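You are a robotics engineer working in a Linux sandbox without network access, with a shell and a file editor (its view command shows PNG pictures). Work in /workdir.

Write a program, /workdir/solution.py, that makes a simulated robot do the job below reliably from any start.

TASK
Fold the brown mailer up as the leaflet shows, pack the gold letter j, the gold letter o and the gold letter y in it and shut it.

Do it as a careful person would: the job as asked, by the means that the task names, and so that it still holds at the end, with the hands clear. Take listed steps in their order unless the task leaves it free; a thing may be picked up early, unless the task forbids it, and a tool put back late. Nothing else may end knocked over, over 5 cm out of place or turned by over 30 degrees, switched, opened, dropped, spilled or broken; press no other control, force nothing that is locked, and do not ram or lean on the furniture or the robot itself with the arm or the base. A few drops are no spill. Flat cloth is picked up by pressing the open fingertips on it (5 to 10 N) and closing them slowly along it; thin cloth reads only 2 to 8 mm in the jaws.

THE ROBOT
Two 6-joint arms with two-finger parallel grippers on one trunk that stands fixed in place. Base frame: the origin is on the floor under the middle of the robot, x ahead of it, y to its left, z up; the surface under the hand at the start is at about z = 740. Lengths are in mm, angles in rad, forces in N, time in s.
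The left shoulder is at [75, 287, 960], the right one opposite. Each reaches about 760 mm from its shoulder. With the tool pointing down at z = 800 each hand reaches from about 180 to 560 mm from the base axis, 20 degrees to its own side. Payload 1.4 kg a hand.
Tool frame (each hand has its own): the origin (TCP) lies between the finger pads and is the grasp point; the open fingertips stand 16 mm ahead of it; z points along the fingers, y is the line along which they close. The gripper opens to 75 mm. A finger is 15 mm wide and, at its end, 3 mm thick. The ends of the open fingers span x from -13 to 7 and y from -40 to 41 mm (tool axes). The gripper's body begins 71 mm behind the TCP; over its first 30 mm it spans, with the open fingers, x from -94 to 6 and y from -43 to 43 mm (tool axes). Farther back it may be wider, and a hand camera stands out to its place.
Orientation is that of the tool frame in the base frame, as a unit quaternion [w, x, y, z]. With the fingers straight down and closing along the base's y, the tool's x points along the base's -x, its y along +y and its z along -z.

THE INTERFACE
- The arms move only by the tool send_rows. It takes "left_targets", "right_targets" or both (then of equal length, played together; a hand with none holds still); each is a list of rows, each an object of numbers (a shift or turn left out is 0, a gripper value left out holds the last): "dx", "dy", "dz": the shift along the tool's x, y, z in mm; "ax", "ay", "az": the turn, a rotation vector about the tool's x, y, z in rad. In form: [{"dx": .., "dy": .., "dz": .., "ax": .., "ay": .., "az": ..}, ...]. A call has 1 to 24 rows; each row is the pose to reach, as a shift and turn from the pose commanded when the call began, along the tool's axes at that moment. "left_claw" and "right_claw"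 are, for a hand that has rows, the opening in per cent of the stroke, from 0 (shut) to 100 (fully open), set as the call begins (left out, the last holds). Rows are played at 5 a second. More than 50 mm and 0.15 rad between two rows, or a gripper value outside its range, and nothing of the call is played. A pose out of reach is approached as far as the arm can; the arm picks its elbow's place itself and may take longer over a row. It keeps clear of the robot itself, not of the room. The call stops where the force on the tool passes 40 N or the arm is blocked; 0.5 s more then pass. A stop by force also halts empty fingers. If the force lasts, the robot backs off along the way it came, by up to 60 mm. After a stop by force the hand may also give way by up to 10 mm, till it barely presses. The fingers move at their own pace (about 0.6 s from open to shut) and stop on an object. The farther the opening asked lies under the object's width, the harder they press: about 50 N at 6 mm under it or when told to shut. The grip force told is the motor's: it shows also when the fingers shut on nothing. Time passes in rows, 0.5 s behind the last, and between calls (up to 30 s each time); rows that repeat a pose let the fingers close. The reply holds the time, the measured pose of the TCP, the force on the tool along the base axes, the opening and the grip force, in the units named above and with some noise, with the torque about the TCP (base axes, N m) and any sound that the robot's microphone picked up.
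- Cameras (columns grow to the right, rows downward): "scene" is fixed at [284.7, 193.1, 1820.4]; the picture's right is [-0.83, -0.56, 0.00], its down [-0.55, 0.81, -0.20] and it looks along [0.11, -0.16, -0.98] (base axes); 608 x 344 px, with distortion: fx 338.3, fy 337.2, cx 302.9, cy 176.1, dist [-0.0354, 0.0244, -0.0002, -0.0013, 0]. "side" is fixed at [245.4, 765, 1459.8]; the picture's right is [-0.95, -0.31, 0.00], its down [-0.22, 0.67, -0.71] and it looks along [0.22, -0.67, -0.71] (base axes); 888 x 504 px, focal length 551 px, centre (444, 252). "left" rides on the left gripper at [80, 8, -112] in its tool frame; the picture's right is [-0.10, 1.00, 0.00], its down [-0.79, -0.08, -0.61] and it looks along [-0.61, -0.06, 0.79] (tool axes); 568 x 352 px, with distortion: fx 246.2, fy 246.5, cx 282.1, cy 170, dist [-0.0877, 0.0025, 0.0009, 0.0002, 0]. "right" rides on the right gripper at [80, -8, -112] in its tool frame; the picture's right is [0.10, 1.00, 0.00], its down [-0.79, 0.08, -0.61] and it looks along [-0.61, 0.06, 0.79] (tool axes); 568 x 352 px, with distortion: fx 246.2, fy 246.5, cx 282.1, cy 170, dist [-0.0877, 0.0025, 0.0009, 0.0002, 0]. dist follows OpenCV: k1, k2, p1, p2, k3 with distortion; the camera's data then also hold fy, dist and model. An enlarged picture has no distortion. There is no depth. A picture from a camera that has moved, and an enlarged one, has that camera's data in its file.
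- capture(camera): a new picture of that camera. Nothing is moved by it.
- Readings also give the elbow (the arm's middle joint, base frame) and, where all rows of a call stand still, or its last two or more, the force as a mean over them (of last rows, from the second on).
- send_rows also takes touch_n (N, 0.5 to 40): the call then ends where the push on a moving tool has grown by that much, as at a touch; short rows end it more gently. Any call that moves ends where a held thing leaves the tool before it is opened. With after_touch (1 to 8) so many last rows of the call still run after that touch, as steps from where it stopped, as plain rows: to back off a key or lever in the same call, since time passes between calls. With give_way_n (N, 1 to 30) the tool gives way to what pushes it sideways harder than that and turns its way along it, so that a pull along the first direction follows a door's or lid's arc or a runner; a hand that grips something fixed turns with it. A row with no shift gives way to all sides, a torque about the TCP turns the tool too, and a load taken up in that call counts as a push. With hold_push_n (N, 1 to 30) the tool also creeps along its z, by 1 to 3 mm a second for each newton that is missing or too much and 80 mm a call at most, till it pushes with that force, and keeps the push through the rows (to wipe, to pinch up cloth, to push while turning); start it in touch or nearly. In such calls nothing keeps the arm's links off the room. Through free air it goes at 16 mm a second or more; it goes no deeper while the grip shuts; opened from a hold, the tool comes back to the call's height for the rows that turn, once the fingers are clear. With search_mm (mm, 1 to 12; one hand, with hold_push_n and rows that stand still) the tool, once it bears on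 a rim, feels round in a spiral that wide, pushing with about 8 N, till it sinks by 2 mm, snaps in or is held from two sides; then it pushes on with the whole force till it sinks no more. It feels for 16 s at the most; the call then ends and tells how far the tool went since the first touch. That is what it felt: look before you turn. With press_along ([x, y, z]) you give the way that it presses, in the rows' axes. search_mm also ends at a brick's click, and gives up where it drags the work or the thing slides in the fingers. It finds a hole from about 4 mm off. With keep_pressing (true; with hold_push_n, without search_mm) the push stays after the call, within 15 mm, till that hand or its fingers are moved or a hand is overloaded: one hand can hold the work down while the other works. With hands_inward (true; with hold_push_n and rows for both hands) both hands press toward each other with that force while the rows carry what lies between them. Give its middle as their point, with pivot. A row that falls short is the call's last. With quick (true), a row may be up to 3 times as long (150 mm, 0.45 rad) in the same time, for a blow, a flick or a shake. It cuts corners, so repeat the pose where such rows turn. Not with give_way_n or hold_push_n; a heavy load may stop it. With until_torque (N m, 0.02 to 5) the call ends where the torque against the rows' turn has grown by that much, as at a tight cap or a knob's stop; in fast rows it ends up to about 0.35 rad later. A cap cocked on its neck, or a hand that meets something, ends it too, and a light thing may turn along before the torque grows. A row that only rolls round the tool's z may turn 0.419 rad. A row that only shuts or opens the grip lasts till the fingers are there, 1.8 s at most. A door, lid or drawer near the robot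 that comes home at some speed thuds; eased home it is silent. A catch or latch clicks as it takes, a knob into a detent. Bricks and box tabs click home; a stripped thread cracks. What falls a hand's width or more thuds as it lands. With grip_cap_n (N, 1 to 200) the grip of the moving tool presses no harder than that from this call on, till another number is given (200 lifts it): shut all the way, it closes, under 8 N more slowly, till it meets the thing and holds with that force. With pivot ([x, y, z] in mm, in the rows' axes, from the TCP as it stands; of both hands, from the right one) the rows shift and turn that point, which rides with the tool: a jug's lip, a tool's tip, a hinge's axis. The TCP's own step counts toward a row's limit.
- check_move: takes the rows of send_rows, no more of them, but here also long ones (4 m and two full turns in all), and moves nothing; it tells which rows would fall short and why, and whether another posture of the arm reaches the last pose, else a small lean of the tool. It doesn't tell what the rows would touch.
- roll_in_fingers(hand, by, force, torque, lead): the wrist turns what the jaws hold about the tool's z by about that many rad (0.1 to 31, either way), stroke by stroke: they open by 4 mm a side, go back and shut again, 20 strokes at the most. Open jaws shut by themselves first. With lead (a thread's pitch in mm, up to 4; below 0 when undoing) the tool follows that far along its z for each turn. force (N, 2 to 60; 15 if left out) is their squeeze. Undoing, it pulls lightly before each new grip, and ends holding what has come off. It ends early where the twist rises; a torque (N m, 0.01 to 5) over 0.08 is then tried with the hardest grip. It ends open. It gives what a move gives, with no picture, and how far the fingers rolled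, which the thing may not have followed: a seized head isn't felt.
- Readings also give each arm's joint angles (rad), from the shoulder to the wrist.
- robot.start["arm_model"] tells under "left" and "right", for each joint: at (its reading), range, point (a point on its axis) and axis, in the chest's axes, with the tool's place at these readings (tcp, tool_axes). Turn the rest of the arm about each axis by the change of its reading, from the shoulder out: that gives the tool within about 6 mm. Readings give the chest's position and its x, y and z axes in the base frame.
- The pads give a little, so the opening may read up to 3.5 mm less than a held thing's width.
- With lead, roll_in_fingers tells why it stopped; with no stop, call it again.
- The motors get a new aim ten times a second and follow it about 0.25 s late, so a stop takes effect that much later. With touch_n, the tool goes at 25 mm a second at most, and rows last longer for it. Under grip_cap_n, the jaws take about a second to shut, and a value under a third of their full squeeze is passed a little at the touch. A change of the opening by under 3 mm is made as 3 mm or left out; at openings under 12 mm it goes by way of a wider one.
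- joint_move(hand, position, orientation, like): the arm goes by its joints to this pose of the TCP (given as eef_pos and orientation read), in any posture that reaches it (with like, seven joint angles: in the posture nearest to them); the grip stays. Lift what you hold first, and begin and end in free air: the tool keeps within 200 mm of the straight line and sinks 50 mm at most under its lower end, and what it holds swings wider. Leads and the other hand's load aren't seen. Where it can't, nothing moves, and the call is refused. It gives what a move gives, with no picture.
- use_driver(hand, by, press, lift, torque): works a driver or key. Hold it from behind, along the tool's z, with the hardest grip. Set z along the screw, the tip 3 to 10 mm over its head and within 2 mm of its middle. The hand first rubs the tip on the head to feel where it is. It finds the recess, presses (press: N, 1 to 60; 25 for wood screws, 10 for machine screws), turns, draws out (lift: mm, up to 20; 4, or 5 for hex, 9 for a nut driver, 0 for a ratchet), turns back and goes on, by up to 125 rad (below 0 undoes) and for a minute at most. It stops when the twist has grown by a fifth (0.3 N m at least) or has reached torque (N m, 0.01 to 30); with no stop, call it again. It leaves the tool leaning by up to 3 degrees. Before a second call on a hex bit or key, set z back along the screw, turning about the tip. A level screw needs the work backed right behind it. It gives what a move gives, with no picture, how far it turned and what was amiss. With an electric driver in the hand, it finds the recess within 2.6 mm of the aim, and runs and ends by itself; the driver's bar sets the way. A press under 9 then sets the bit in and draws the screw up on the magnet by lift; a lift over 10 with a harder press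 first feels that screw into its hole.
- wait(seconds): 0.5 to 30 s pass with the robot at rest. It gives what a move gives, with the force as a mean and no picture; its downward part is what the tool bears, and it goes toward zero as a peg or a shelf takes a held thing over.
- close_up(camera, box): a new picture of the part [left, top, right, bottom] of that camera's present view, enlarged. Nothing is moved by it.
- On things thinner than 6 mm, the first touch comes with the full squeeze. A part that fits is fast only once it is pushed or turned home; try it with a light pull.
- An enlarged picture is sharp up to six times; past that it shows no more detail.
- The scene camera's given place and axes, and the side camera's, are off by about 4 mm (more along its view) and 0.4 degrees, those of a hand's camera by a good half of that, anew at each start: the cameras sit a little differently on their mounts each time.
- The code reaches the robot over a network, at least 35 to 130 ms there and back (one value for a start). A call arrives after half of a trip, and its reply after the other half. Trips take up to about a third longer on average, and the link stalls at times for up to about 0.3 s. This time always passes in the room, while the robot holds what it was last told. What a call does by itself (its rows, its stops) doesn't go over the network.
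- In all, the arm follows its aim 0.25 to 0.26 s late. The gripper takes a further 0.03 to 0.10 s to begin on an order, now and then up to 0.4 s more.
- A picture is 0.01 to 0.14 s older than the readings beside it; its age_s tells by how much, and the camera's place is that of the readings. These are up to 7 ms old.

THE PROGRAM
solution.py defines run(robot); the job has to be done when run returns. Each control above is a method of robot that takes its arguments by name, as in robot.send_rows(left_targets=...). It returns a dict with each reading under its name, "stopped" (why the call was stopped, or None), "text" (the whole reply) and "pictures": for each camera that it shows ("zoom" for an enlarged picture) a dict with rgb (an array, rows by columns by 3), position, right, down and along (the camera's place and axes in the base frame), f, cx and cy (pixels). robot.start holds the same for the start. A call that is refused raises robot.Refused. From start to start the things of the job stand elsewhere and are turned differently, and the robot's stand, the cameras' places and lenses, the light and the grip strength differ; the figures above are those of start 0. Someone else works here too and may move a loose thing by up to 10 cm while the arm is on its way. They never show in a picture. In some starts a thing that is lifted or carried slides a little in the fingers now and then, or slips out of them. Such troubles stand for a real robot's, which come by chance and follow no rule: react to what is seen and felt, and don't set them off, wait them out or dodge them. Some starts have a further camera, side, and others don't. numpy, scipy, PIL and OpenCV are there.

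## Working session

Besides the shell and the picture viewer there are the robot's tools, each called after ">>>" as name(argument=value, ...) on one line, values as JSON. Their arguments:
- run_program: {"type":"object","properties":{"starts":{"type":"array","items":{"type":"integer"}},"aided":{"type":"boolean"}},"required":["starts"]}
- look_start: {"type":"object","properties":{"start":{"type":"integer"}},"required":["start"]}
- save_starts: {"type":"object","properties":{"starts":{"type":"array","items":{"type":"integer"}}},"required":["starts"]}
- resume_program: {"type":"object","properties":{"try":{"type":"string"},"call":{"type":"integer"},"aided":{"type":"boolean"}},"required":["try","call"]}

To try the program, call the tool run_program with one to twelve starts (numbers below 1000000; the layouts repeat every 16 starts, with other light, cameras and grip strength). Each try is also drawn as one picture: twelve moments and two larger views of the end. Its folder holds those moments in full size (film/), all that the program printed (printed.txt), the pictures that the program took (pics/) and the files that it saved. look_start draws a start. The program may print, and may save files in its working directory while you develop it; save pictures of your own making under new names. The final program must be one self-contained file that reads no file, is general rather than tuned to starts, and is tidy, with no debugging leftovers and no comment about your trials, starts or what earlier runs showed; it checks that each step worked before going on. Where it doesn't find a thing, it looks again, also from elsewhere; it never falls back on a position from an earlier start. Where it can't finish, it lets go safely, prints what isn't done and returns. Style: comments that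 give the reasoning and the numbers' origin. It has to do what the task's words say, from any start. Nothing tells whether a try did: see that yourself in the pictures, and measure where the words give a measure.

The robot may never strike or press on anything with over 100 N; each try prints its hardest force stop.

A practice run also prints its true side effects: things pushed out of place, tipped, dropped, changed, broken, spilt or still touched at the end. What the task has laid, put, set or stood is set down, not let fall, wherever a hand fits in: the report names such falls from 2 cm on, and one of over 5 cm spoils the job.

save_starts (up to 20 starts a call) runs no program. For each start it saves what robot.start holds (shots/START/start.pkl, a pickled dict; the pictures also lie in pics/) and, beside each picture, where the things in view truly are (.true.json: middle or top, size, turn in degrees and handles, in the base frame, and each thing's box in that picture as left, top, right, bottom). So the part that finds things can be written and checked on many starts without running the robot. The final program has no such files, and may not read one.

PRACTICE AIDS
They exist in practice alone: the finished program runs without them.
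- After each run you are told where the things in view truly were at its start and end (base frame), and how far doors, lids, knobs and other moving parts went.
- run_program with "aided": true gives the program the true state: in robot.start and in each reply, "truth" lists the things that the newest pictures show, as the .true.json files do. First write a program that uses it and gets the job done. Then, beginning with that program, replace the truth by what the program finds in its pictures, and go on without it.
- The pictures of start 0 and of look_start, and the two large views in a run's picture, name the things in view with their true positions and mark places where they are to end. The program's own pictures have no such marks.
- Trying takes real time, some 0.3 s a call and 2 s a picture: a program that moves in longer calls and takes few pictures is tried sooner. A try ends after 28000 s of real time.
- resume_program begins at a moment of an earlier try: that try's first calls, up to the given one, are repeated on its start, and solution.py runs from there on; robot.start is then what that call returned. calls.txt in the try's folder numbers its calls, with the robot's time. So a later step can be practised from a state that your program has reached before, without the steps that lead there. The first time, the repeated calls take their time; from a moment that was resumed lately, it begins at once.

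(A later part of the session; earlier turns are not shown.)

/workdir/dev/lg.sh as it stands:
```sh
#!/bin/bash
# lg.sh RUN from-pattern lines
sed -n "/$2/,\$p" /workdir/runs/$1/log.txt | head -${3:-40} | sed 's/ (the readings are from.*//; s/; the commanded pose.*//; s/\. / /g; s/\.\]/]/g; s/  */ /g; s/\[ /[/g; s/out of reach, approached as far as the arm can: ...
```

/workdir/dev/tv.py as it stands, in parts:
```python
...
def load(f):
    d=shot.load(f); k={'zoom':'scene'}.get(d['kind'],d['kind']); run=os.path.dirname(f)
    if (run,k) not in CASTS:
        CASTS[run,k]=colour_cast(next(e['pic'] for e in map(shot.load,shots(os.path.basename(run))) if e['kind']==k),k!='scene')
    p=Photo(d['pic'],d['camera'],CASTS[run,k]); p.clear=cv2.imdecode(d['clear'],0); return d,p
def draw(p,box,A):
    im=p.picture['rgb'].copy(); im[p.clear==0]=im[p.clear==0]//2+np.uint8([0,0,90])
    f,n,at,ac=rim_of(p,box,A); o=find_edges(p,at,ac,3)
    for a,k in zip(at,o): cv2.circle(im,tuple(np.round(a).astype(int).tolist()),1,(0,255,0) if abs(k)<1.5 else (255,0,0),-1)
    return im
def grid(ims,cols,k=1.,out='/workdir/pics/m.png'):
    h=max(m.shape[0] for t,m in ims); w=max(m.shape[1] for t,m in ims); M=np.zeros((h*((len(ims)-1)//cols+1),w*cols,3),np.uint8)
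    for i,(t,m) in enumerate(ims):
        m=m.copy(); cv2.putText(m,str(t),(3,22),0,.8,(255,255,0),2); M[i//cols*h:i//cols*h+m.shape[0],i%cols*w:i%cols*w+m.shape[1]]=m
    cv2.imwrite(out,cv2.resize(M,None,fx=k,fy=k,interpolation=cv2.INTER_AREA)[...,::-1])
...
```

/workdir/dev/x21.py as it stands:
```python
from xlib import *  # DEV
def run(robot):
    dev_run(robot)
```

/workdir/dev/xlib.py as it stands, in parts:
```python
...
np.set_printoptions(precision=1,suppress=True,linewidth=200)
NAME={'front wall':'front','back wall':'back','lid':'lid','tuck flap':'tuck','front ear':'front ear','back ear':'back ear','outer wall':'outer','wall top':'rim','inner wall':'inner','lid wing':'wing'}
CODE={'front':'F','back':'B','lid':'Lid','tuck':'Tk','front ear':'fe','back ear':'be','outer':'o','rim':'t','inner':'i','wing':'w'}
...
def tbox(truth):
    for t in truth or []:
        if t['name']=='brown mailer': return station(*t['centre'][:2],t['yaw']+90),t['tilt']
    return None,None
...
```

```bash
cd /workdir; for f in runs/056_start*/log.txt runs/057_start*/log.txt; do python3 - $f <<'EOF'
import sys,re
L=open(sys.argv[1]).read(); o=[]
for m in re.finditer(r'plan (\w) (\S+) slot (\S+) w(\d+) lean (\d+) (\w).*?(?:grip \w \w .*? w (\S+)|!!)',L,re.S): o.append('%s%s c%s s%s w%s>%s'%(m[1],m[6],m[2],m[3],m[4],m[7]))
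i=re.findall(r"inside (.*?) \{",L)
if o: print(sys.argv[1][5:17],' | '.join(o), '||', re.sub(r' 0\.\d\d|e\[.*?\]|\.','',re.sub(' +',' ',i[-1])).replace('[ ','[').replace('  ',' ') if i else '')
EOF
done
```

```text
056_start130 jr c1.2 s-54 w15>9.0 | or c1.9 s0 w45>27.8 | yr c1.8 s54 w15>9.6 || y [27 53 -92] o [30 2 -106] j [-17 -43 0] 
056_start132 jr c1.5 s-54 w15>9.4 | or c1.1 s0 w45>28.5 | yr c2.5 s54 w15>8.7 || j [22 -53 91] y [-25 53 97] o [-4 9 -91] 
056_start134 jr c1.4 s54 w35>16.1 | or c1.5 s0 w45>28.5 | yr c2.6 s-54 w15>6.9 || o [-5 -0 -90] y [-2 -55 94] j [21 57 20] 
056_start136 jr c1.6 s54 w30>14.7 | or c2.2 s0 w56>36.8 | yr c2.5 s-54 w15>8.5 || j [11 58 22] o [-27 4 -30] y [22 -61 180] 
056_start137 jr c1.2 s-54 w15>6.5 | or c1.9 s0 w45>29.5 | yr c2.5 s54 w15>6.2 || y [32 55 -93] o [33 1 -105] j [-13 -50 1] 
056_start138 jr c1.3 s-54 w15>6.5 | or c1.9 s0 w45>26.5 | yr c1.8 s54 w15>9.5 || y [17 54 -89] o [16 1 -103] j [-13 -54 -3] 
056_start140 jr c1.2 s-54 w15>9.9 | or c1.9 s0 w45>27.7 | yr c2.1 s54 w15>7.6 || y [29 53 -93] o [31 -0 -105] j [-13 -49 -3] 
056_start142 jr c1.6 s-54 w15>9.4 | or c1.3 s0 w45>29.4 | yr c7.1 s54 w40>10.0 || y [27 52 127] o [6 -9 -87] j [19 -54 91] 
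057_start144 jr c1.0 s54 w15>7.4 | or c1.1 s0 w45>30.1 | yr c2.9 s-54 w15>9.4 || y [29 -50 168] o [-5 -1 -88] j [5 54 -92] 
057_start145 jr c1.6 s54 w30>9.4 | or c1.9 s0 w48>31.1 | yr c3.5 s-54 w15>8.4 || j [17 57 56] o [-19 -3 -96] y [-0 -62 94] 
057_start146 jr c1.2 s-54 w15>9.5 | or c1.9 s0 w45>27.0 | yr c1.8 s54 w15>9.5 || y [30 53 -91] o [29 2 -105] j [-16 -46 -1] 
057_start147 jr c1.2 s-54 w15>7.4 | or c1.9 s0 w45>29.6 | yr c1.8 s54 w15>9.4 || y [32 54 -92] o [33 3 -106] j [-11 -45 4] 
057_start149 jr c1.7 s54 w30>11.2 | or c1.9 s0 w48>31.0 | yr c2.6 s-54 w15>9.4 || o [-13 1 -106] y [1 -52 92] j [14 62 72] 
057_start152 jr c1.6 s54 w30>0.0 | jr c1.7 s-54 w15>9.9 | or c1.3 s0 w45>29.5 | yr c1.9 s54 w15>9.4 || j [18 -55 90] y [-19 53 86] o [6 6 -106] 
057_start153 jr c1.2 s-54 w15>6.8 | or c1.9 s0 w45>28.1 | yr c2.5 s54 w15>9.9 || y [31 53 -89] o [31 -0 -105] j [-17 -50 -1] 
057_start156 jr c1.2 s-54 w15>9.7 | or c1.9 s0 w45>27.0 | yr c2.0 s54 w15>9.4 || y [28 56 -94] o [29 3 -106] j [-15 -47 -0] 
057_start157 jr c1.9 s54 w27>5.9 | or c0.7 s0 w45>28.9 | yr c2.5 s-54 w15>9.0 || o [-5 -3 -85] j [24 59 67] y [1 -54 91] 
057_start159 jr c1.2 s-54 w15>6.8 | or c2.0 s0 w45>30.2 | yr c2.8 s54 w15>10.2 || y [24 57 -92] o [23 -1 -98] j [-19 -51 4] 
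```

```bash
cd /workdir; for r in 144 145 146 147 149 152 153 156 157 159; do python3 - runs/057_start$r/log.txt <<'EOF'
import sys,re
o=[]
for l in open(sys.argv[1]):
    m=re.match(r'\d+ seat (h\S+ b\S+ N\S+ j\S*|end) (\w) \[(.*?)\] bank (\S+) F \[(.*?)\] w (\S+) (\S+) (\S+) (\S+)',l)
    if m:
        t=m[1].split()
        if t[0] in('h7','h6'): 
            if t[0]=='h6': o.append('\n   '+m[2]+' w%s'%m[6]+' %.0f'%float(m[8]))
            continue
        o.append('%s:%s,%.0f,F%s'%(''.join(x for x in t[1:] if x not in('j','N0','b0') and x[0]!='N') or t[0],m[6],float(m[8]),m[5].split()[2].rstrip('.')))
    elif ' * ' in l and ('click' in l) : o.append('<%s>'%('C'*l.count('click')))
    elif ' * ' in l and 'seat_tabs' in l: o.append('<STOP>')
print(sys.argv[1][-11:-8],' '.join(o))
EOF
done
```

```text
144 
   l w18.9 79 j0:8.6,70,F6 j9.4:10.1,69,F-0 <STOP> j8.9:8.5,69,F-0 h-3:8.5,69,F8 h-3:8.5,70,F25 b5:8.8,72,F24 b-3:8.6,71,F24 b2:8.5,73,F23 b2j17:17.4,77,F21 
   l w14.6 74 j0:8.5,74,F0 h-3:8.5,75,F20 b14:10.7,79,F25 <CC> b14j13:14.7,82,F23 b2j17:17.0,91,F19 b6:17.3,92,F20 end:17.4,92,F-1 <STOP> 
   r w12.5 69 j0:8.6,70,F2 j9.4:9.0,70,F1 h-3:9.0,70,F3 <CC> h-3:9.8,89,F17 b2j17:17.0,91,F16 b6:17.1,94,F22 end:16.6,93,F-0
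145 <CC> 
   l w14.3 80 j0:8.8,81,F3 j9.4:9.4,82,F0 h-3:9.4,83,F4 b2j17:17.5,90,F18 b6:18.9,94,F23 end:17.5,94,F3 
   r w15.4 71 j0:8.4,70,F3 j9.4:10.1,69,F2 <STOP> j8.9:8.4,70,F2 h-3:8.4,70,F5 h-3:8.4,70,F21 b5:8.8,71,F20 b-3:8.4,70,F20 b2:8.8,72,F19 <CC> b2j17:16.8,93,F17 b6:17.1,94,F22 end:16.4,93,F1
146 
   l w15.2 73 j0:8.7,70,F6 h-3:8.7,71,F30 <CC> b14:12.2,80,F28 b14j13:16.3,94,F17 b2j17:16.7,94,F11 b6:17.1,94,F15 end:17.1,94,F2 <STOP> 
   r w14.1 51 j0:8.0,56,F1 h-3:8.4,58,F16 b14:9.1,60,F20 <CC> b14j13:15.2,80,F18 b2j17:17.1,80,F14 b6:17.5,82,F18 end:17.5,81,F2
147 <STOP> 
   l w12.5 70 j0:8.6,70,F4 j9.4:9.8,69,F0 h-3:9.8,70,F4 h-3:9.4,72,F16 b5:10.1,75,F14 <STOP> b-3:9.8,77,F20 <CC> b2:10.9,81,F17 b2j17:16.8,82,F17 b6:17.2,83,F21 end:17.2,84,F6 <STOP> 
   r w14.8 71 j0:8.6,69,F2 j9.4:10.1,69,F2 <STOP> j8.9:8.6,67,F1 h-3:8.6,67,F3 h-3:8.6,67,F21 b5:9.0,69,F19 b-3:8.6,68,F19 b2:8.6,70,F18 <STOP> b2j17:17.2,73,F18 <STOP> 
   r w14.0 69 j0:8.6,67,F-1 h-3:8.6,68,F12 b14:9.4,71,F19 <CC> b14j13:14.4,94,F18 b2j17:17.6,94,F16 b6:17.6,94,F17 end:17.6,94,F1
149 
   l w14.8 73 j0:8.6,72,F6 h-3:8.6,73,F26 <CC> b14:11.2,80,F27 <STOP> b14j13:14.4,94,F17 b2j17:17.3,95,F14 b6:17.6,95,F17 end:17.6,94,F1 
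   r w15.5 72 j0:8.6,72,F2 h-3:8.6,72,F18 b14:9.7,75,F23 <CC> b14j13:16.2,94,F18 b2j17:17.3,95,F17 b6:17.3,95,F22 end:17.3,94,F4
152 
   l w15.7 74 j0:8.5,70,F5 j9.4:10.1,69,F5 j8.9:10.1,69,F4 j8.4:8.6,70,F1 h-3:8.6,70,F15 h-3:8.8,76,F26 b5:9.2,80,F26 <CC> b-3:9.0,80,F28 b2j17:17.3,92,F20 b6:18.2,93,F24 end:17.5,94,F5 
   r w15.8 75 j0:8.5,68,F2 j9.4:9.5,71,F0 h-3:9.5,75,F3 <CC> h-3:9.5,87,F17 b2j17:17.6,90,F16 b6:17.8,94,F20 end:17.6,93,F2
153 <STOP> 
   l w14.1 79 j0:8.4,80,F3 h-3:8.4,80,F24 <CC> b14:10.3,82,F31 <STOP> b14j13:14.1,94,F18 b2j17:16.7,95,F15 b6:17.1,95,F18 end:17.1,95,F2 
   r w14.8 72 j0:8.4,69,F2 h-3:8.4,69,F16 b14:9.5,72,F21 b14j13:15.2,78,F18 <STOP> <CC> b9:13.7,83,F16 b2j17:16.7,86,F16 b6:16.7,93,F20 end:16.7,93,F0
156 
   l w15.1 73 j0:8.3,69,F6 h-3:8.3,70,F27 <CC> <STOP> <STOP> 
   r w14.0 70 j0:8.6,69,F2 h-3:8.6,68,F17 b14:9.4,71,F20 <STOP> <CC> b14j13:14.4,83,F17 b2j17:17.3,85,F15 b6:17.6,92,F18 end:17.6,91,F0
157 
   l w15.6 74 j0:8.6,69,F6 h-3:8.6,70,F26 b14:10.5,75,F27 <CC> b14j13:14.0,94,F22 b2j17:16.4,95,F16 b6:17.2,95,F21 end:17.2,95,F8 
   r w16.0 72 j0:8.6,72,F4 h-3:8.6,72,F17 b14:9.8,75,F22 <CC> b14j13:14.8,94,F18 b2j17:17.6,94,F17 b6:17.9,94,F20 end:17.9,94,F3
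159 
   l w16.2 75 j0:8.4,71,F4 j9.4:10.0,69,F3 j8.9:10.0,69,F3 j8.4:8.6,69,F1 h-3:8.6,69,F10 h-3:8.8,78,F25 <CC> b5:9.2,80,F26 b2j17:17.2,92,F18 b6:17.4,94,F22 end:17.2,94,F3 
   r w16.6 75 j0:8.6,68,F3 j9.4:10.4,69,F4 <STOP> j8.9:8.4,70,F5 h-3:8.4,70,F7 h-3:8.4,70,F23 b5:8.6,71,F20 b-3:8.4,71,F22 b2:8.6,72,F21 <CC> b2j17:16.8,93,F17 b6:17.6,94,F22 end:16.8,94,F3
```

```bash
cd /workdir
dev/lg.sh 057_start155 "^302 raised" 22 260; echo; grep -E "\*|!!" runs/057_start146/log.txt | sed 's/ (the readings are from.*//' | cut -c1-230 | sed -n 2,8p; echo; for f in runs/05[67]_start*/log.txt; do sed -n '/kept fold_tuck/,$p' $f | grep follow | sed -n 7,10p | sed 's/.*follow \(\[[^]]*\]\).*/\1/; s/\.//g; s/  */ /g' | tr '\n' ' '; echo $f | cut -c15-17; done | grep '\['
```

```text
302 raised l [-85 -114 25] F [1 -1 17] w 48.5 Rfe=51
306 * right hand  (row 22: the arm would meet the other arm; short by 25.0 mm and 0.035 rad) | the right forearm leant on something, up to 18 N | | stop ['hold_down', 'approach', 'travel']
307 * right hand  (row 3: the arm would meet the other arm; short by 8.0 mm and 0.017 rad) | 
308 * right hand  (row 1: the arm would meet the other arm; short by 6.0 mm and 0.0 rad) | 
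309 * right hand  (row 1: the arm would meet the other arm; short by 7.0 mm and 0.0 rad) | 
310 * right hand  (row 1: the arm would meet the other arm; short by 6.0 mm and 0.0 rad) | 
311 * right hand  (row 1: the arm would meet the other arm; short by 6.0 mm and 0.0 rad) | 
312 * right hand  (row 1: the arm would meet the other arm; short by 6.0 mm and 0.0 rad) | 
313 * right hand  (row 1: the arm would meet the other arm; short by 6.0 mm and 0.0 rad) | 
314 * right hand  (row 1: the arm would meet the other arm; short by 5.0 mm and 0.0 rad) | 
315 * right hand  (row 1: the arm would meet the other arm; short by 5.0 mm and 0.0 rad) | 
316 * right hand  (row 1: the arm would meet the other arm; short by 4.0 mm and 0.0 rad) | 
317 * right hand  (row 1: the arm would meet the other arm; short by 5.0 mm and 0.0 rad) | 
318 * right hand  (row 1: the arm would meet the other arm; short by 4.0 mm and 0.0 rad) | 
319 * right hand  (row 1: the arm would meet the other arm; short by 8.0 mm and 0.017 rad) | 
320 * right hand  (row 1: the arm would meet the other arm; short by 7.0 mm and 0.017 rad) | 
321 * right hand  (row 1: the arm would meet the other arm; short by 6.0 mm and 0.017 rad) | 
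322 * right hand  (row 1: the arm would meet the other arm; short by 7.0 mm and 0.0 rad) | 
323 * right hand  (row 1: the arm would meet the other arm; short by 7.0 mm and 0.0 rad) | 
324 * right hand  (row 1: the arm would meet the other arm; short by 6.0 mm and 0.0 rad) | 
325 * right hand  (row 1: the arm would meet the other arm; short by 6.0 mm and 0.0 rad) | 
326 * right hand  (row 1: the arm would meet the other arm; short by 6.0 mm and 0.0 rad) | 

327  * left hand out of reach, approached as far as the arm can: row 2 (row 2: the arm would meet the robot's body; short by 14.0 mm and 0.0 rad) 
328  * left hand out of reach, approached as far as the arm can: row 1 (row 1: the arm would meet the robot's body; short by 16.0 mm and 0.105 rad) 
328 !! retreat Setback("a pose was out of the left arm's reach") ['build_left_wall', 'prop_walls', 'raise_wall', 'pinch'] box[396. 182.  25.] t0 Rbe=98 Rfe=89 Ro=16 B=86 F=70 Ri=19 Li=19
381  * heard: click, click 
413  * stopped in row 3 (right hand): the held thing left the tool; the commanded pose is now the measured one ['seat_tabs', 'move', 'go']
418  * heard: click, click 
562  * stopped in row 3 (left hand): the held thing left the tool; the commanded pose is now the measured one ['shut_lid', 'follow', 'go']

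[-4 -5 -1] [-2 -4 -1] [ 1 -4 -0] [ 4 -4 5] 130
500 * | stopped in row 4 (left hand): the held thing left the tool; the commanded pose is now the measured one ['shut_lid', 'follow', 'go'] [-7 -1 2] [-10 1 -4] [-8 3 -6] 132
[-3 -3 -1] [-10 -1 -5] [-2 -1 0] [ 3 -1 4] 134
[-9 2 -2] [-6 3 -2] [1 3 1] [6 2 6] 136
[-5 -3 -0] [-6 -1 -0] [-6 -0 -1] [-3 0 -1] 137
[-5 -2 -2] [-5 -2 -2] [-2 -2 1] [ 2 -2 3] 138
[-5 -2 1] [-6 -2 1] 499 * | stopped in row 5 (left hand): the held thing left the tool; the commanded pose is now the measured one ['shut_lid', 'follow', 'go'] [-1 -1 2] 140
[-3 -1 2] [-3 -1 2] [-2 -0 1] [ 1 -0 1] 142
[-4 -1 -1] [-3 -1 -1] [-2 0 -1] [1 0 1] 144
[-1 -4 -0] [-0 -4 1] [ 1 -4 1] [ 4 -4 4] 145
[-4 -3 1] [-9 -2 -3] [-14 2 -14] [-3 3 -2] 146
[-3 -0 -1] [-2 1 -2] [3 0 2] [ 6 -1 6] 147
[-2 -1 -1] [-1 -1 -1] [ 2 -1 1] [ 5 -1 5] 149
[-7 -1 1] [-11 2 -6] [-14 6 -14] [-14 9 -14] 152
[-5 3 -0] [-4 3 -0] [-2 4 0] [1 4 2] 153
[-8 2 -0] [-9 3 -1] [-5 3 -0] [1 2 4] 156
[-3 -2 -1] [-2 -1 0] [ 0 -1 1] [ 4 -2 5] 157
[-7 -4 1] [-13 -1 -4] [-9 2 -4] [-12 4 -11] 159
```

```bash
cd /workdir; grep -E "survey|retreat|over" runs/057_start155/log.txt | sed 's/\. / /g; s/\.\]/]/g; s/  */ /g; s/\[ /[/g' | cut -c1-200; grep -h "leant" runs/05[67]_start*/log.txt | sed 's/ (row.*) |//' | cut -c1-160;  dev/lg.sh 057_start146 "^319" 20 200
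```

```text
29 survey [347 126 17] 
55 survey [347 126 17] 
73 over l [89 54 10] F [0 2 4] w 0.0 Lbe=172
78 survey [347 126 17] Lbe=91/90
122 !! retreat Setback("a panel's end slips from the finger") ['stand_ears', 'straddle'] box[378 183 1] t0 Lbe=89
128 survey [378 182 2] Lbe=90/nan Rbe=1/nan Rfe=1/nan Lfe=58/0
190 !! retreat Setback("a panel's end slips from the finger") ['stand_ears', 'straddle'] box[376 197 -1] t0 Ri=18 Lbe=89
196 survey [376 197 0] Lbe=90/89 Rbe=1/nan Rfe=1/nan Lfe=60/0
241 !! retreat Setback("a pose was out of the right arm's reach") ['stand_ears', 'hold_down', 'approach', 'travel'] box[372 201 0] t0 Rfe=20 Ri=17 Rbe=18
251 * left hand out of reach, approached as far as the arm can: row 1 (row 1: the arm would meet the other arm; short by 34.0 mm and 0.0 rad) | the left forearm leant on something, up to 5 N ['retreat
261 survey [372 201 0] Lbe=90/89 Rbe=19/nan Rfe=21/nan Lfe=59/1
335 !! retreat Setback('the right arm cannot get there: it found no way there; nothing moved') ['stand_ears', 'hold_down', 'approach', 'travel'] box[372 200 0] t0 Rfe=17 Ri=17 Rbe=19
348 * right hand out of reach, approached as far as the arm can: row 4 (row 4: the arm would meet the other arm; short by 8.0 mm and 0.017 rad) | the left forearm leant on something, up to 5 N | ['ret
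353 survey [372 199 0] Lbe=90/89 Rbe=20/nan Rfe=18/nan Lfe=59/1
353 !! retreat Unfinished('standing the other ears up did not work in four attempts') ['attempt'] box[372 200 0] t0 Lbe=89
398  * the right forearm leant on something, up to 6 N |  ['reach', 'follow', 'go']
387  * the right forearm leant on something, up to 6 N |  ['reach', 'follow', 'go']
241  * right hand out of reach, approached as far as the arm can: row 22 the right forearm leant on something, up to 6 N ['hold_down', 'approach', 'travel']
251  * left hand out of reach, approached as far as the arm can: row 1 the left forearm leant on something, up to 5 N ['retreat', 'lift_off', 'go']
306  * right hand out of reach, approached as far as the arm can: row 22 the right forearm leant on something, up to 18 N | | stop ['hold_down', 'approach', 'tr
348  * right hand out of reach, approached as far as the arm can: row 4 the left forearm leant on something, up to 5 N |  ['retreat', 'lift_off', 'go']
319 look moved [8.3 1.3 0.1] err [8.9 -0.5 -0.1] share 0.86 361
319 seen 90 l [32 95 43] F [2 1 3] w 2.3 
322 both held 14 r [-11 -67 67] F [2 0 15] w 61.2 box[396 182 25] t0 Rbe=97 Rfe=89 B=87
325 helper off l [30 244 156] F [0 -1 -2] w 30.4 box[396 182 25] t0 B=86 Lid=-0 F=70
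326 look moved [-9.7 -0.5 0.3] err [-0.3 -0 0.2] share 0.97 209
326 seen 70 86 l [41 244 156] F [0 -1 -2] w 30.4 
327 * left hand  (row 2: the arm would meet the robot's body; short by 14.0 mm and 0.0 rad) 
328 * left hand  (row 1: the arm would meet the robot's body; short by 16.0 mm and 0.105 rad) 
328 !! retreat Setback("a pose was out of the left arm's reach") ['build_left_wall', 'prop_walls', 'raise_wall', 'pinch'] box[396 182 25] t0 Rbe=98 Rfe=89 Ro=16 B=86 F=70 Ri=19 Li=19
341 look moved [-6.8 2.7 -2.7] err [0.1 -0.8 -0.5] share 0.99 358
341 survey [389 181 23] B=41/nan F=54/nan Lo=39/40 Li=18/19
346 wall 53+38 lean 12 l [-32 95 41] F [-1 0 4] w 2.3 box[389 181 23] t0 Lfe=90 F=91 Lid=-1
347 seen 91 l [-32 96 41] F [-1 0 4] w 2.3 
350 front held r [-2 -67 72] F [1 -0 9] w 61.6 box[389 181 23] t0 Rfe=89 F=91
353 front up 11 r [0 -67 71] F [-2 -0 9] w 61.6 box[389 181 23] t0 Rfe=89 F=92
359 wall 41+47 lean 7 l [42 96 45] F [0 -0 4] w 2.3 box[389 181 23] t0 Lbe=90 B=87
360 seen 87 l [42 96 45] F [0 -0 4] w 2.3 
363 both held 11 r [-1 -67 65] F [1 0 15] w 61.2 box[389 181 23] t0 Rbe=88 Rfe=86 B=87
366 helper off l [38 246 154] F [-1 -1 -0] w 30.4 box[389 181 23] t0 F=89 B=87 Lid=-1
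367 look moved [0.8 -1.5 0.2] err [0.2 -2.3 0.1] share 0.95 279
```

```bash
cd /workdir/dev; python3 - <<'EOF'
from tv import *
d,p=load('/workdir/runs/057_start155/shot128.pkl')
A={('back ear',1):90}
im=draw(p,d['G']@tbox(d['truth'])[0],A)
grid([('rgb',im),('card',np.repeat((p.card*255).astype(np.uint8)[...,None],3,2))],2,1.0)
EOF
grep -B3 -A2 "leant" ../runs/056_start*/log.txt | cut -c1-170 | head -20
```

```text
../runs/056_start138/log.txt-384 plan j 1.3 slot -54 w15 lean 25 r [-209. -688.  240.] F [ 0.  1. -0.] w 25.8 
../runs/056_start138/log.txt-388 seen b 0.91 [ 633. -327. -108.] e[-1.  0.  1.] t 0.95 [ 641. -329. -110.] e[ 7. -2. -1.] 
../runs/056_start138/log.txt-393 grip j r [ 275. -493.    8.] F [ 2. -0.  2.] w 6.5 
../runs/056_start138/log.txt:398  * the right forearm leant on something, up to 6 N |  ['reach', 'follow', 'go']
../runs/056_start138/log.txt-400 down j r [  1. -32.   7.] F [1. 1. 1.] w 6.5 
../runs/056_start138/log.txt-402 plan o 1.9 slot 0 w45 lean 25 r [ -1. -36.  97.] F [-1. -2. -1.] w 25.5 
```

View /workdir/pics/m.png

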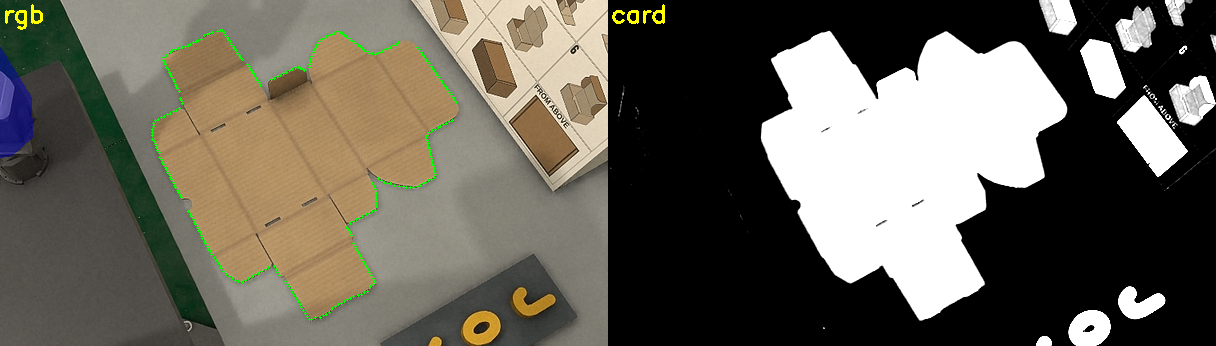

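```bash
cd /workdir/dev; mkdir -p old/057 && cp k*.py xlib.py x21.py old/057/; wc -l k*.py xlib.py; cat k4_arm.py
```

```text
   155 k1_geom.py
   102 k2_model.py
   174 k3_vision.py
   262 k4_arm.py
   169 k5_letters.py
   130 k6_work.py
   208 k7_look.py
   451 k8_fold.py
   271 k9_job.py
   117 xlib.py
  2039 total
from k3_vision import *  # DEV

# --------------------------------------------------------------------------
# Where a hand truly is.  The motors' readings are off by an offset in each
# joint, a shift and tilt of the arm's root and some sag under the hand's
# weight; the camera also sits a little off on its mount.
# --------------------------------------------------------------------------

#                      joint offsets (rad)                    root (mm, rad)       sag (rad / N m)
ERROR_MEAN = np.r_[0, 0, 0, 0, 0, 0, 0, 0, 0, 0, -0.015, 0.006, 0.011, 0.010, np.zeros(6)]
ERROR_SPREAD = np.r_[0.012, 0.012, 0.03, 0.06, 0.03, 0.04, 15, 5, 4, 0.008, 0.008, 0.005, 0.005, 0.005,
                     2.5, 2.5, 2.5, 0.004, 0.004, 0.004]


def sag_torques(side, q):
    """Gravity's torque (N m) on elbow, wrist pitch and wrist yaw, from rough link masses."""
    points, tool = arm_points(side, q)
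    pitch_axis = rz(q[0])[:, 1]
    yaw_axis = rz(q[0]) @ ry(q[1] + q[2] + q[3])[:, 0]
    masses = [((points[1] + points[2]) / 2, 0.85), ((points[2] + points[3]) / 2, 0.46),
              (apply(tool, [-44, 0, -131]), 0.35), (apply(tool, [-40, 0, -95]), 0.55)]
    return np.array([sum(-9.81e-3 * kg * (axis[0] * (at - joint)[1] - axis[1] * (at - joint)[0])
                         for at, kg in masses[k:])
                     for k, (axis, joint) in enumerate(zip((pitch_axis, pitch_axis, yaw_axis), points[1:]))])


def true_tool(side, errors, read):
    q = inverse(side, read)[0]
    bent = q + errors[:6]
    bent[2:5] += errors[11:14] * sag_torques(side, q)
    root = pose(arm_root(side))
    return root @ twist(np.r_[errors[6:11], 0]) @ inv(root) @ forward(side, bent) @ inv(forward(side, q)) @ read


STIFFNESS = np.array([85.0, 85.0, 80.0, 12.0, 12.0, 11.0])      # N m / rad, from give against felt force


def pressed(side, tool, force, point):
    """The pose to command so that the soft arm, held at tool, pushes with force (N) at point."""
    q = inverse(side, tool)[0]
    here = forward(side, q)
    local = apply(inv(here), point)
    torques = np.array([(apply(forward(side, q + 1e-5 * step), local) - point) @ force / 1e-2 for step in np.eye(6)])
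    give = torques / STIFFNESS
    lead = untwist(inv(here) @ forward(side, q + give))
    # An arm that is about 100 mm or 0.3 rad short of its command counts as blocked: at long reach press less.
    give /= max(1, np.linalg.norm(lead[:3]) / 88, np.linalg.norm(lead[3:]) / 0.26)
    return forward(side, q + give) @ inv(here) @ tool


class Arm:
    def __init__(self, hand, start):
        self.hand, self.side = hand, 1 if hand == "left" else -1
        self.errors = ERROR_MEAN.copy()
        self.sightings = []
        self.adrift = True                 # whether the commanded pose is known only roughly
        self.take(start)
        self.command = self.read.copy()
        self.mount = inv(self.read) @ camera_pose(start["pictures"][hand])

    def take(self, reply):
        self.read = pose(reply[self.hand + "_eef_pos"], from_quaternion(reply[self.hand + "_orientation"]))
        self.force = np.array(reply[self.hand + "_wrist_force"], float)
        self.width = reply[self.hand + "_width"]

    @property
    def tool(self):
        return true_tool(self.side, self.errors, self.read)

    @property
    def aim(self):
        return true_tool(self.side, self.errors, self.command)

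    def reading_for(self, tool):
        read = tool
        for _ in range(4):
            read = twist(untwist(tool @ inv(true_tool(self.side, self.errors, read)) @ read))
        return read

    def margin(self, tool):
        """Room to the nearest limit: of a joint in rad, or of the beam in units of 150 mm."""
        read = self.reading_for(tool)
        return min(inverse(self.side, read)[1], beam_clearance(self.side, read) / 150)

    def swing_path(self, here, there):
        """Poses after here up to there, evenly spaced in the joints, so that none is out of range."""
        start, end = (inverse(self.side, self.reading_for(tool))[0] for tool in (here, there))
        shares = np.linspace(0, 1, int(np.abs(end - start).max() / 0.25) + 2)[1:-1]
        return [true_tool(self.side, self.errors, forward(self.side, start + k * (end - start))) for k in shares] + [there]

    def camera(self, picture, errors=None):
        """True pose of the hand's camera when it took the picture."""
        errors = self.errors if errors is None else errors
        return true_tool(self.side, errors, camera_pose(picture) @ inv(self.mount)) @ self.mount @ twist(errors[14:])

    def add_sighting(self, photo, box, fit):
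        """Refit the errors to all views of the mailer so far.  It lies at box; the photo shows it as in fit."""
        scatter = np.diag([0.55, 0.55, 0.45, 0.0015, 0.0015, 0.0015]) ** 2      # play in the joints
        weight = np.linalg.cholesky(np.linalg.inv(np.linalg.inv(fit.information) + scatter)).T
        self.sightings.append((photo.picture, box, inv(fit.box) @ photo.camera, weight))

        def misfit(x):
            errors = ERROR_MEAN + x * ERROR_SPREAD
            return np.concatenate([x] + [weight @ untwist(seen @ inv(self.camera(picture, errors)) @ box)
                                         for picture, box, seen, weight in self.sightings])

        found = least_squares(misfit, (self.errors - ERROR_MEAN) / ERROR_SPREAD, loss="soft_l1", f_scale=2.5,
                              max_nfev=6)
        self.errors = ERROR_MEAN + found.x * ERROR_SPREAD


FINGERTIP = 16.0                       # ahead of the TCP
DOWN = np.diag([-1.0, 1.0, -1.0])      # fingers down, closing along y, camera toward the robot


def attitude(heading, lean=0.0, bank=0.0):
    """Tool axes from degrees: the heading of the fingers' slanted edge, the fingertips' lean
    toward that heading, and their lean to the left of it."""
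    return rz(heading * DEG) @ rx(bank * DEG) @ ry(-lean * DEG) @ DOWN


def tip_at(point, axes, x=0.0, y=0.0):
    """The tool's pose that puts the fingertips' point (x, y in tool axes) at a place."""
    return pose(np.asarray(point, float) - axes @ [x, y, FINGERTIP], axes)


def hand_points(opening):
    """Points on the hand's edges (tool axes): fingers, slide, motor, and the camera on its stick."""
    points = []
    for z in np.arange(FINGERTIP, -69, -8.4):
        thick = max(3 + 0.152 * (FINGERTIP - z), 6.5 - 0.44 * (z + 7))
        slanted = max(-6 - 1.24 * (FINGERTIP - z), -94)
        points += [[x, s * (opening / 2 + y), z] for x in (slanted, slanted / 2, 7) for y in (0, thick) for s in (1, -1)]
    points += [[x, y, -76] for x in (-94, -44, 6) for y in (-45, 0, 45)]
    points += [[-44 + 32 * np.cos(a), 32 * np.sin(a), z] for a in np.arange(8) * np.pi / 4 for z in (-110, -160, -210)]
    points += [[x, y, z] for x in (20, 36, 53, 70, 86, 102) for y in (-20, 20) for z in (-105, -135)]
    return np.array(points)


def finger_parts(tool, opening):
    """Sets of points whose hulls cover the slide and each finger."""
    hand = hand_points(opening)
    _, y, z = hand.T
    return [apply(tool, np.r_[hand[part] + [0, 2, 2], hand[part] + [0, -2, 2]])
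            for part in ((z < -55) & (z > -80), (y > 0) & (z > -70), (y < 0) & (z > -70))]


def arm_parts(side, read, tool, opening):
    """Sets of points whose hulls cover the links, the fingers with their slide, the motor, and the camera."""
    ball = np.array([unit(v) for v in itertools.product((-1, 0, 1), repeat=3) if any(v)])
    joints = arm_points(side, inverse(side, read)[0])[0]
    hand = hand_points(opening)
    groups = (hand[:, 2] > -80, (hand[:, 2] < -70) & (hand[:, 0] < 10), hand[:, 0] > 10)
    return ([np.r_[a + 58 * ball, b + 58 * ball] for a, b in zip(joints, joints[1:] + [apply(tool, [-44, 0, -215])])]
            + [(apply(tool, hand[group])[:, None] + 10 * ball).reshape(-1, 3) for group in groups])


def beam_clearance(side, tool):
    """Distance that the robot's own check leaves between the hand and the beam that carries the arms."""
    balls = np.array([[85, 18 * side, -150, 53], [-6, -45, -49, 57], [-6, 45, -49, 57], [-55, 13 * side, -59, 113]])
    at = apply(tool, balls[:, :3])
    return (np.hypot(np.maximum(at[:, 0] - 140, 0), np.maximum(np.abs(at[:, 2] - 825) - 25, 0)) - balls[:, 3]).min()


def wrist_clearance(one, other):
    """Distance to spare before the robot's own check stops the two wrists, 135 mm apart."""
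    axis = [[-46, 0, z] for z in (-160, -178, -195)]
    return np.linalg.norm(apply(one, axis)[:, None] - apply(other, axis), axis=2).min() - 135


class Unfinished(Exception):
    """A step did not work and cannot be made good."""


class Setback(Exception):
    """A step went wrong, but may be tried again."""


def expect(condition, trouble):
    if not condition:
        raise Setback(trouble)


def spaced(poses, speed):
    """Rows after the first pose, five a second, at speed (mm/s; 1 rad counts as 160 mm) and within a row's limits."""
    rows = []
    for last, goal in zip(poses, poses[1:]):
        step = untwist(inv(last) @ goal)
        count = int(np.ceil(max(1, np.linalg.norm(step[:3]) / min(speed / 5, 47),
                                np.linalg.norm(step[3:]) / min(speed / 800, 0.14))))
        rows += [between(last, goal, (k + 1) / count) for k in range(count)]
    return rows


class Hands:
    """Moves both arms through true poses; keeps the commanded poses that rows count from."""

    def __init__(self, robot):
        self.robot = robot
        self.left, self.right = Arm("left", robot.start), Arm("right", robot.start)
        self.clicks = self.stops = 0

    def other(self, arm):
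        return self.right if arm is self.left else self.left

    def take(self, reply):
        self.left.take(reply)
        self.right.take(reply)
        self.reply = reply  # DEV
        self.clicks += str(reply.get("heard", "")).count("click")
        if reply["stopped"]:
            self.left.command, self.right.command = self.left.read, self.right.read
        return reply

    def jump(self, arm, tool):
        """By the joints.  Afterwards the commanded pose is known exactly, whatever it was before."""
        read = arm.reading_for(tool)
        try:
            reply = self.robot.joint_move(hand=arm.hand, position=read[:3, 3].tolist(),
                                          orientation=to_quaternion(read[:3, :3]))
        except self.robot.Refused as refusal:
            raise Setback(f"the {arm.hand} arm cannot get there: {refusal}") from refusal
        arm.command, arm.adrift = read, False
        self.take(reply)

    def play(self, arm, rows, **options):
        """One call.  Gives the number of rows that are done with."""
        steps = [untwist(inv(arm.command) @ row).tolist() for row in rows]
        options[arm.hand + "_targets"] = [dict(zip(("dx", "dy", "dz", "ax", "ay", "az"), step)) for step in steps]
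        poses, arm.command = [arm.command] + rows, rows[-1]
        reply = self.take(self.robot.send_rows(**options))
        if reply["stopped"]:
            # Card often slips from fingers that only guide it; a grip that matters is checked by its width.
            if "left the tool" not in reply["stopped"]:
                self.stops += 1
            return int(re.search(r"stopped in row (\d+)", reply["text"]).group(1)) - 1
        short = re.search(r"row (\d+): [^;]*; short by ([\d.]+) mm and ([\d.]+) rad", reply["text"])
        if not short:
            return len(rows)
        # A row that falls short ends the call, somewhere on the way to that row.
        row, missing = int(short[1]), float(short[2]) + 100 * float(short[3])
        arm.command = between(poses[row], poses[row - 1], min(missing / (gap(poses[row], poses[row - 1]) + 1e-6), 1))
        arm.adrift = True
        if missing > 22:
            raise Setback(f"a pose was out of the {arm.hand} arm's reach")
        return row

    def move(self, arm, tools, speed, jaws=None, rest=0, **options):
        """Through true poses at speed (mm/s), with the jaws' opening in mm and so many still rows at the end."""
        rows = [arm.reading_for(tool) for tool in spaced([arm.aim] + tools + tools[-1:] * rest, speed)]
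        if jaws is not None:
            options[arm.hand + "_claw"] = float(np.clip(jaws / 0.75, 0, 100))
        other, stops = self.other(arm), self.stops
        while rows:
            push = other.command
            rows[:1] = spaced([arm.command, rows[0]], np.inf if self.stops == stops else 40)
            rows = rows[self.play(arm, rows[:24], **options):]
            # A stop slackens both arms: the other one takes up its push again.
            if other.command is not push and gap(push, other.read, 0) > 10:
                self.play(other, spaced([other.command, push], 150))
            # One stop may be the jolt of a first touch, and the move goes on slowly.  A second one is an obstacle.
            expect(self.stops < stops + 2, f"the {arm.hand} hand is blocked")
```

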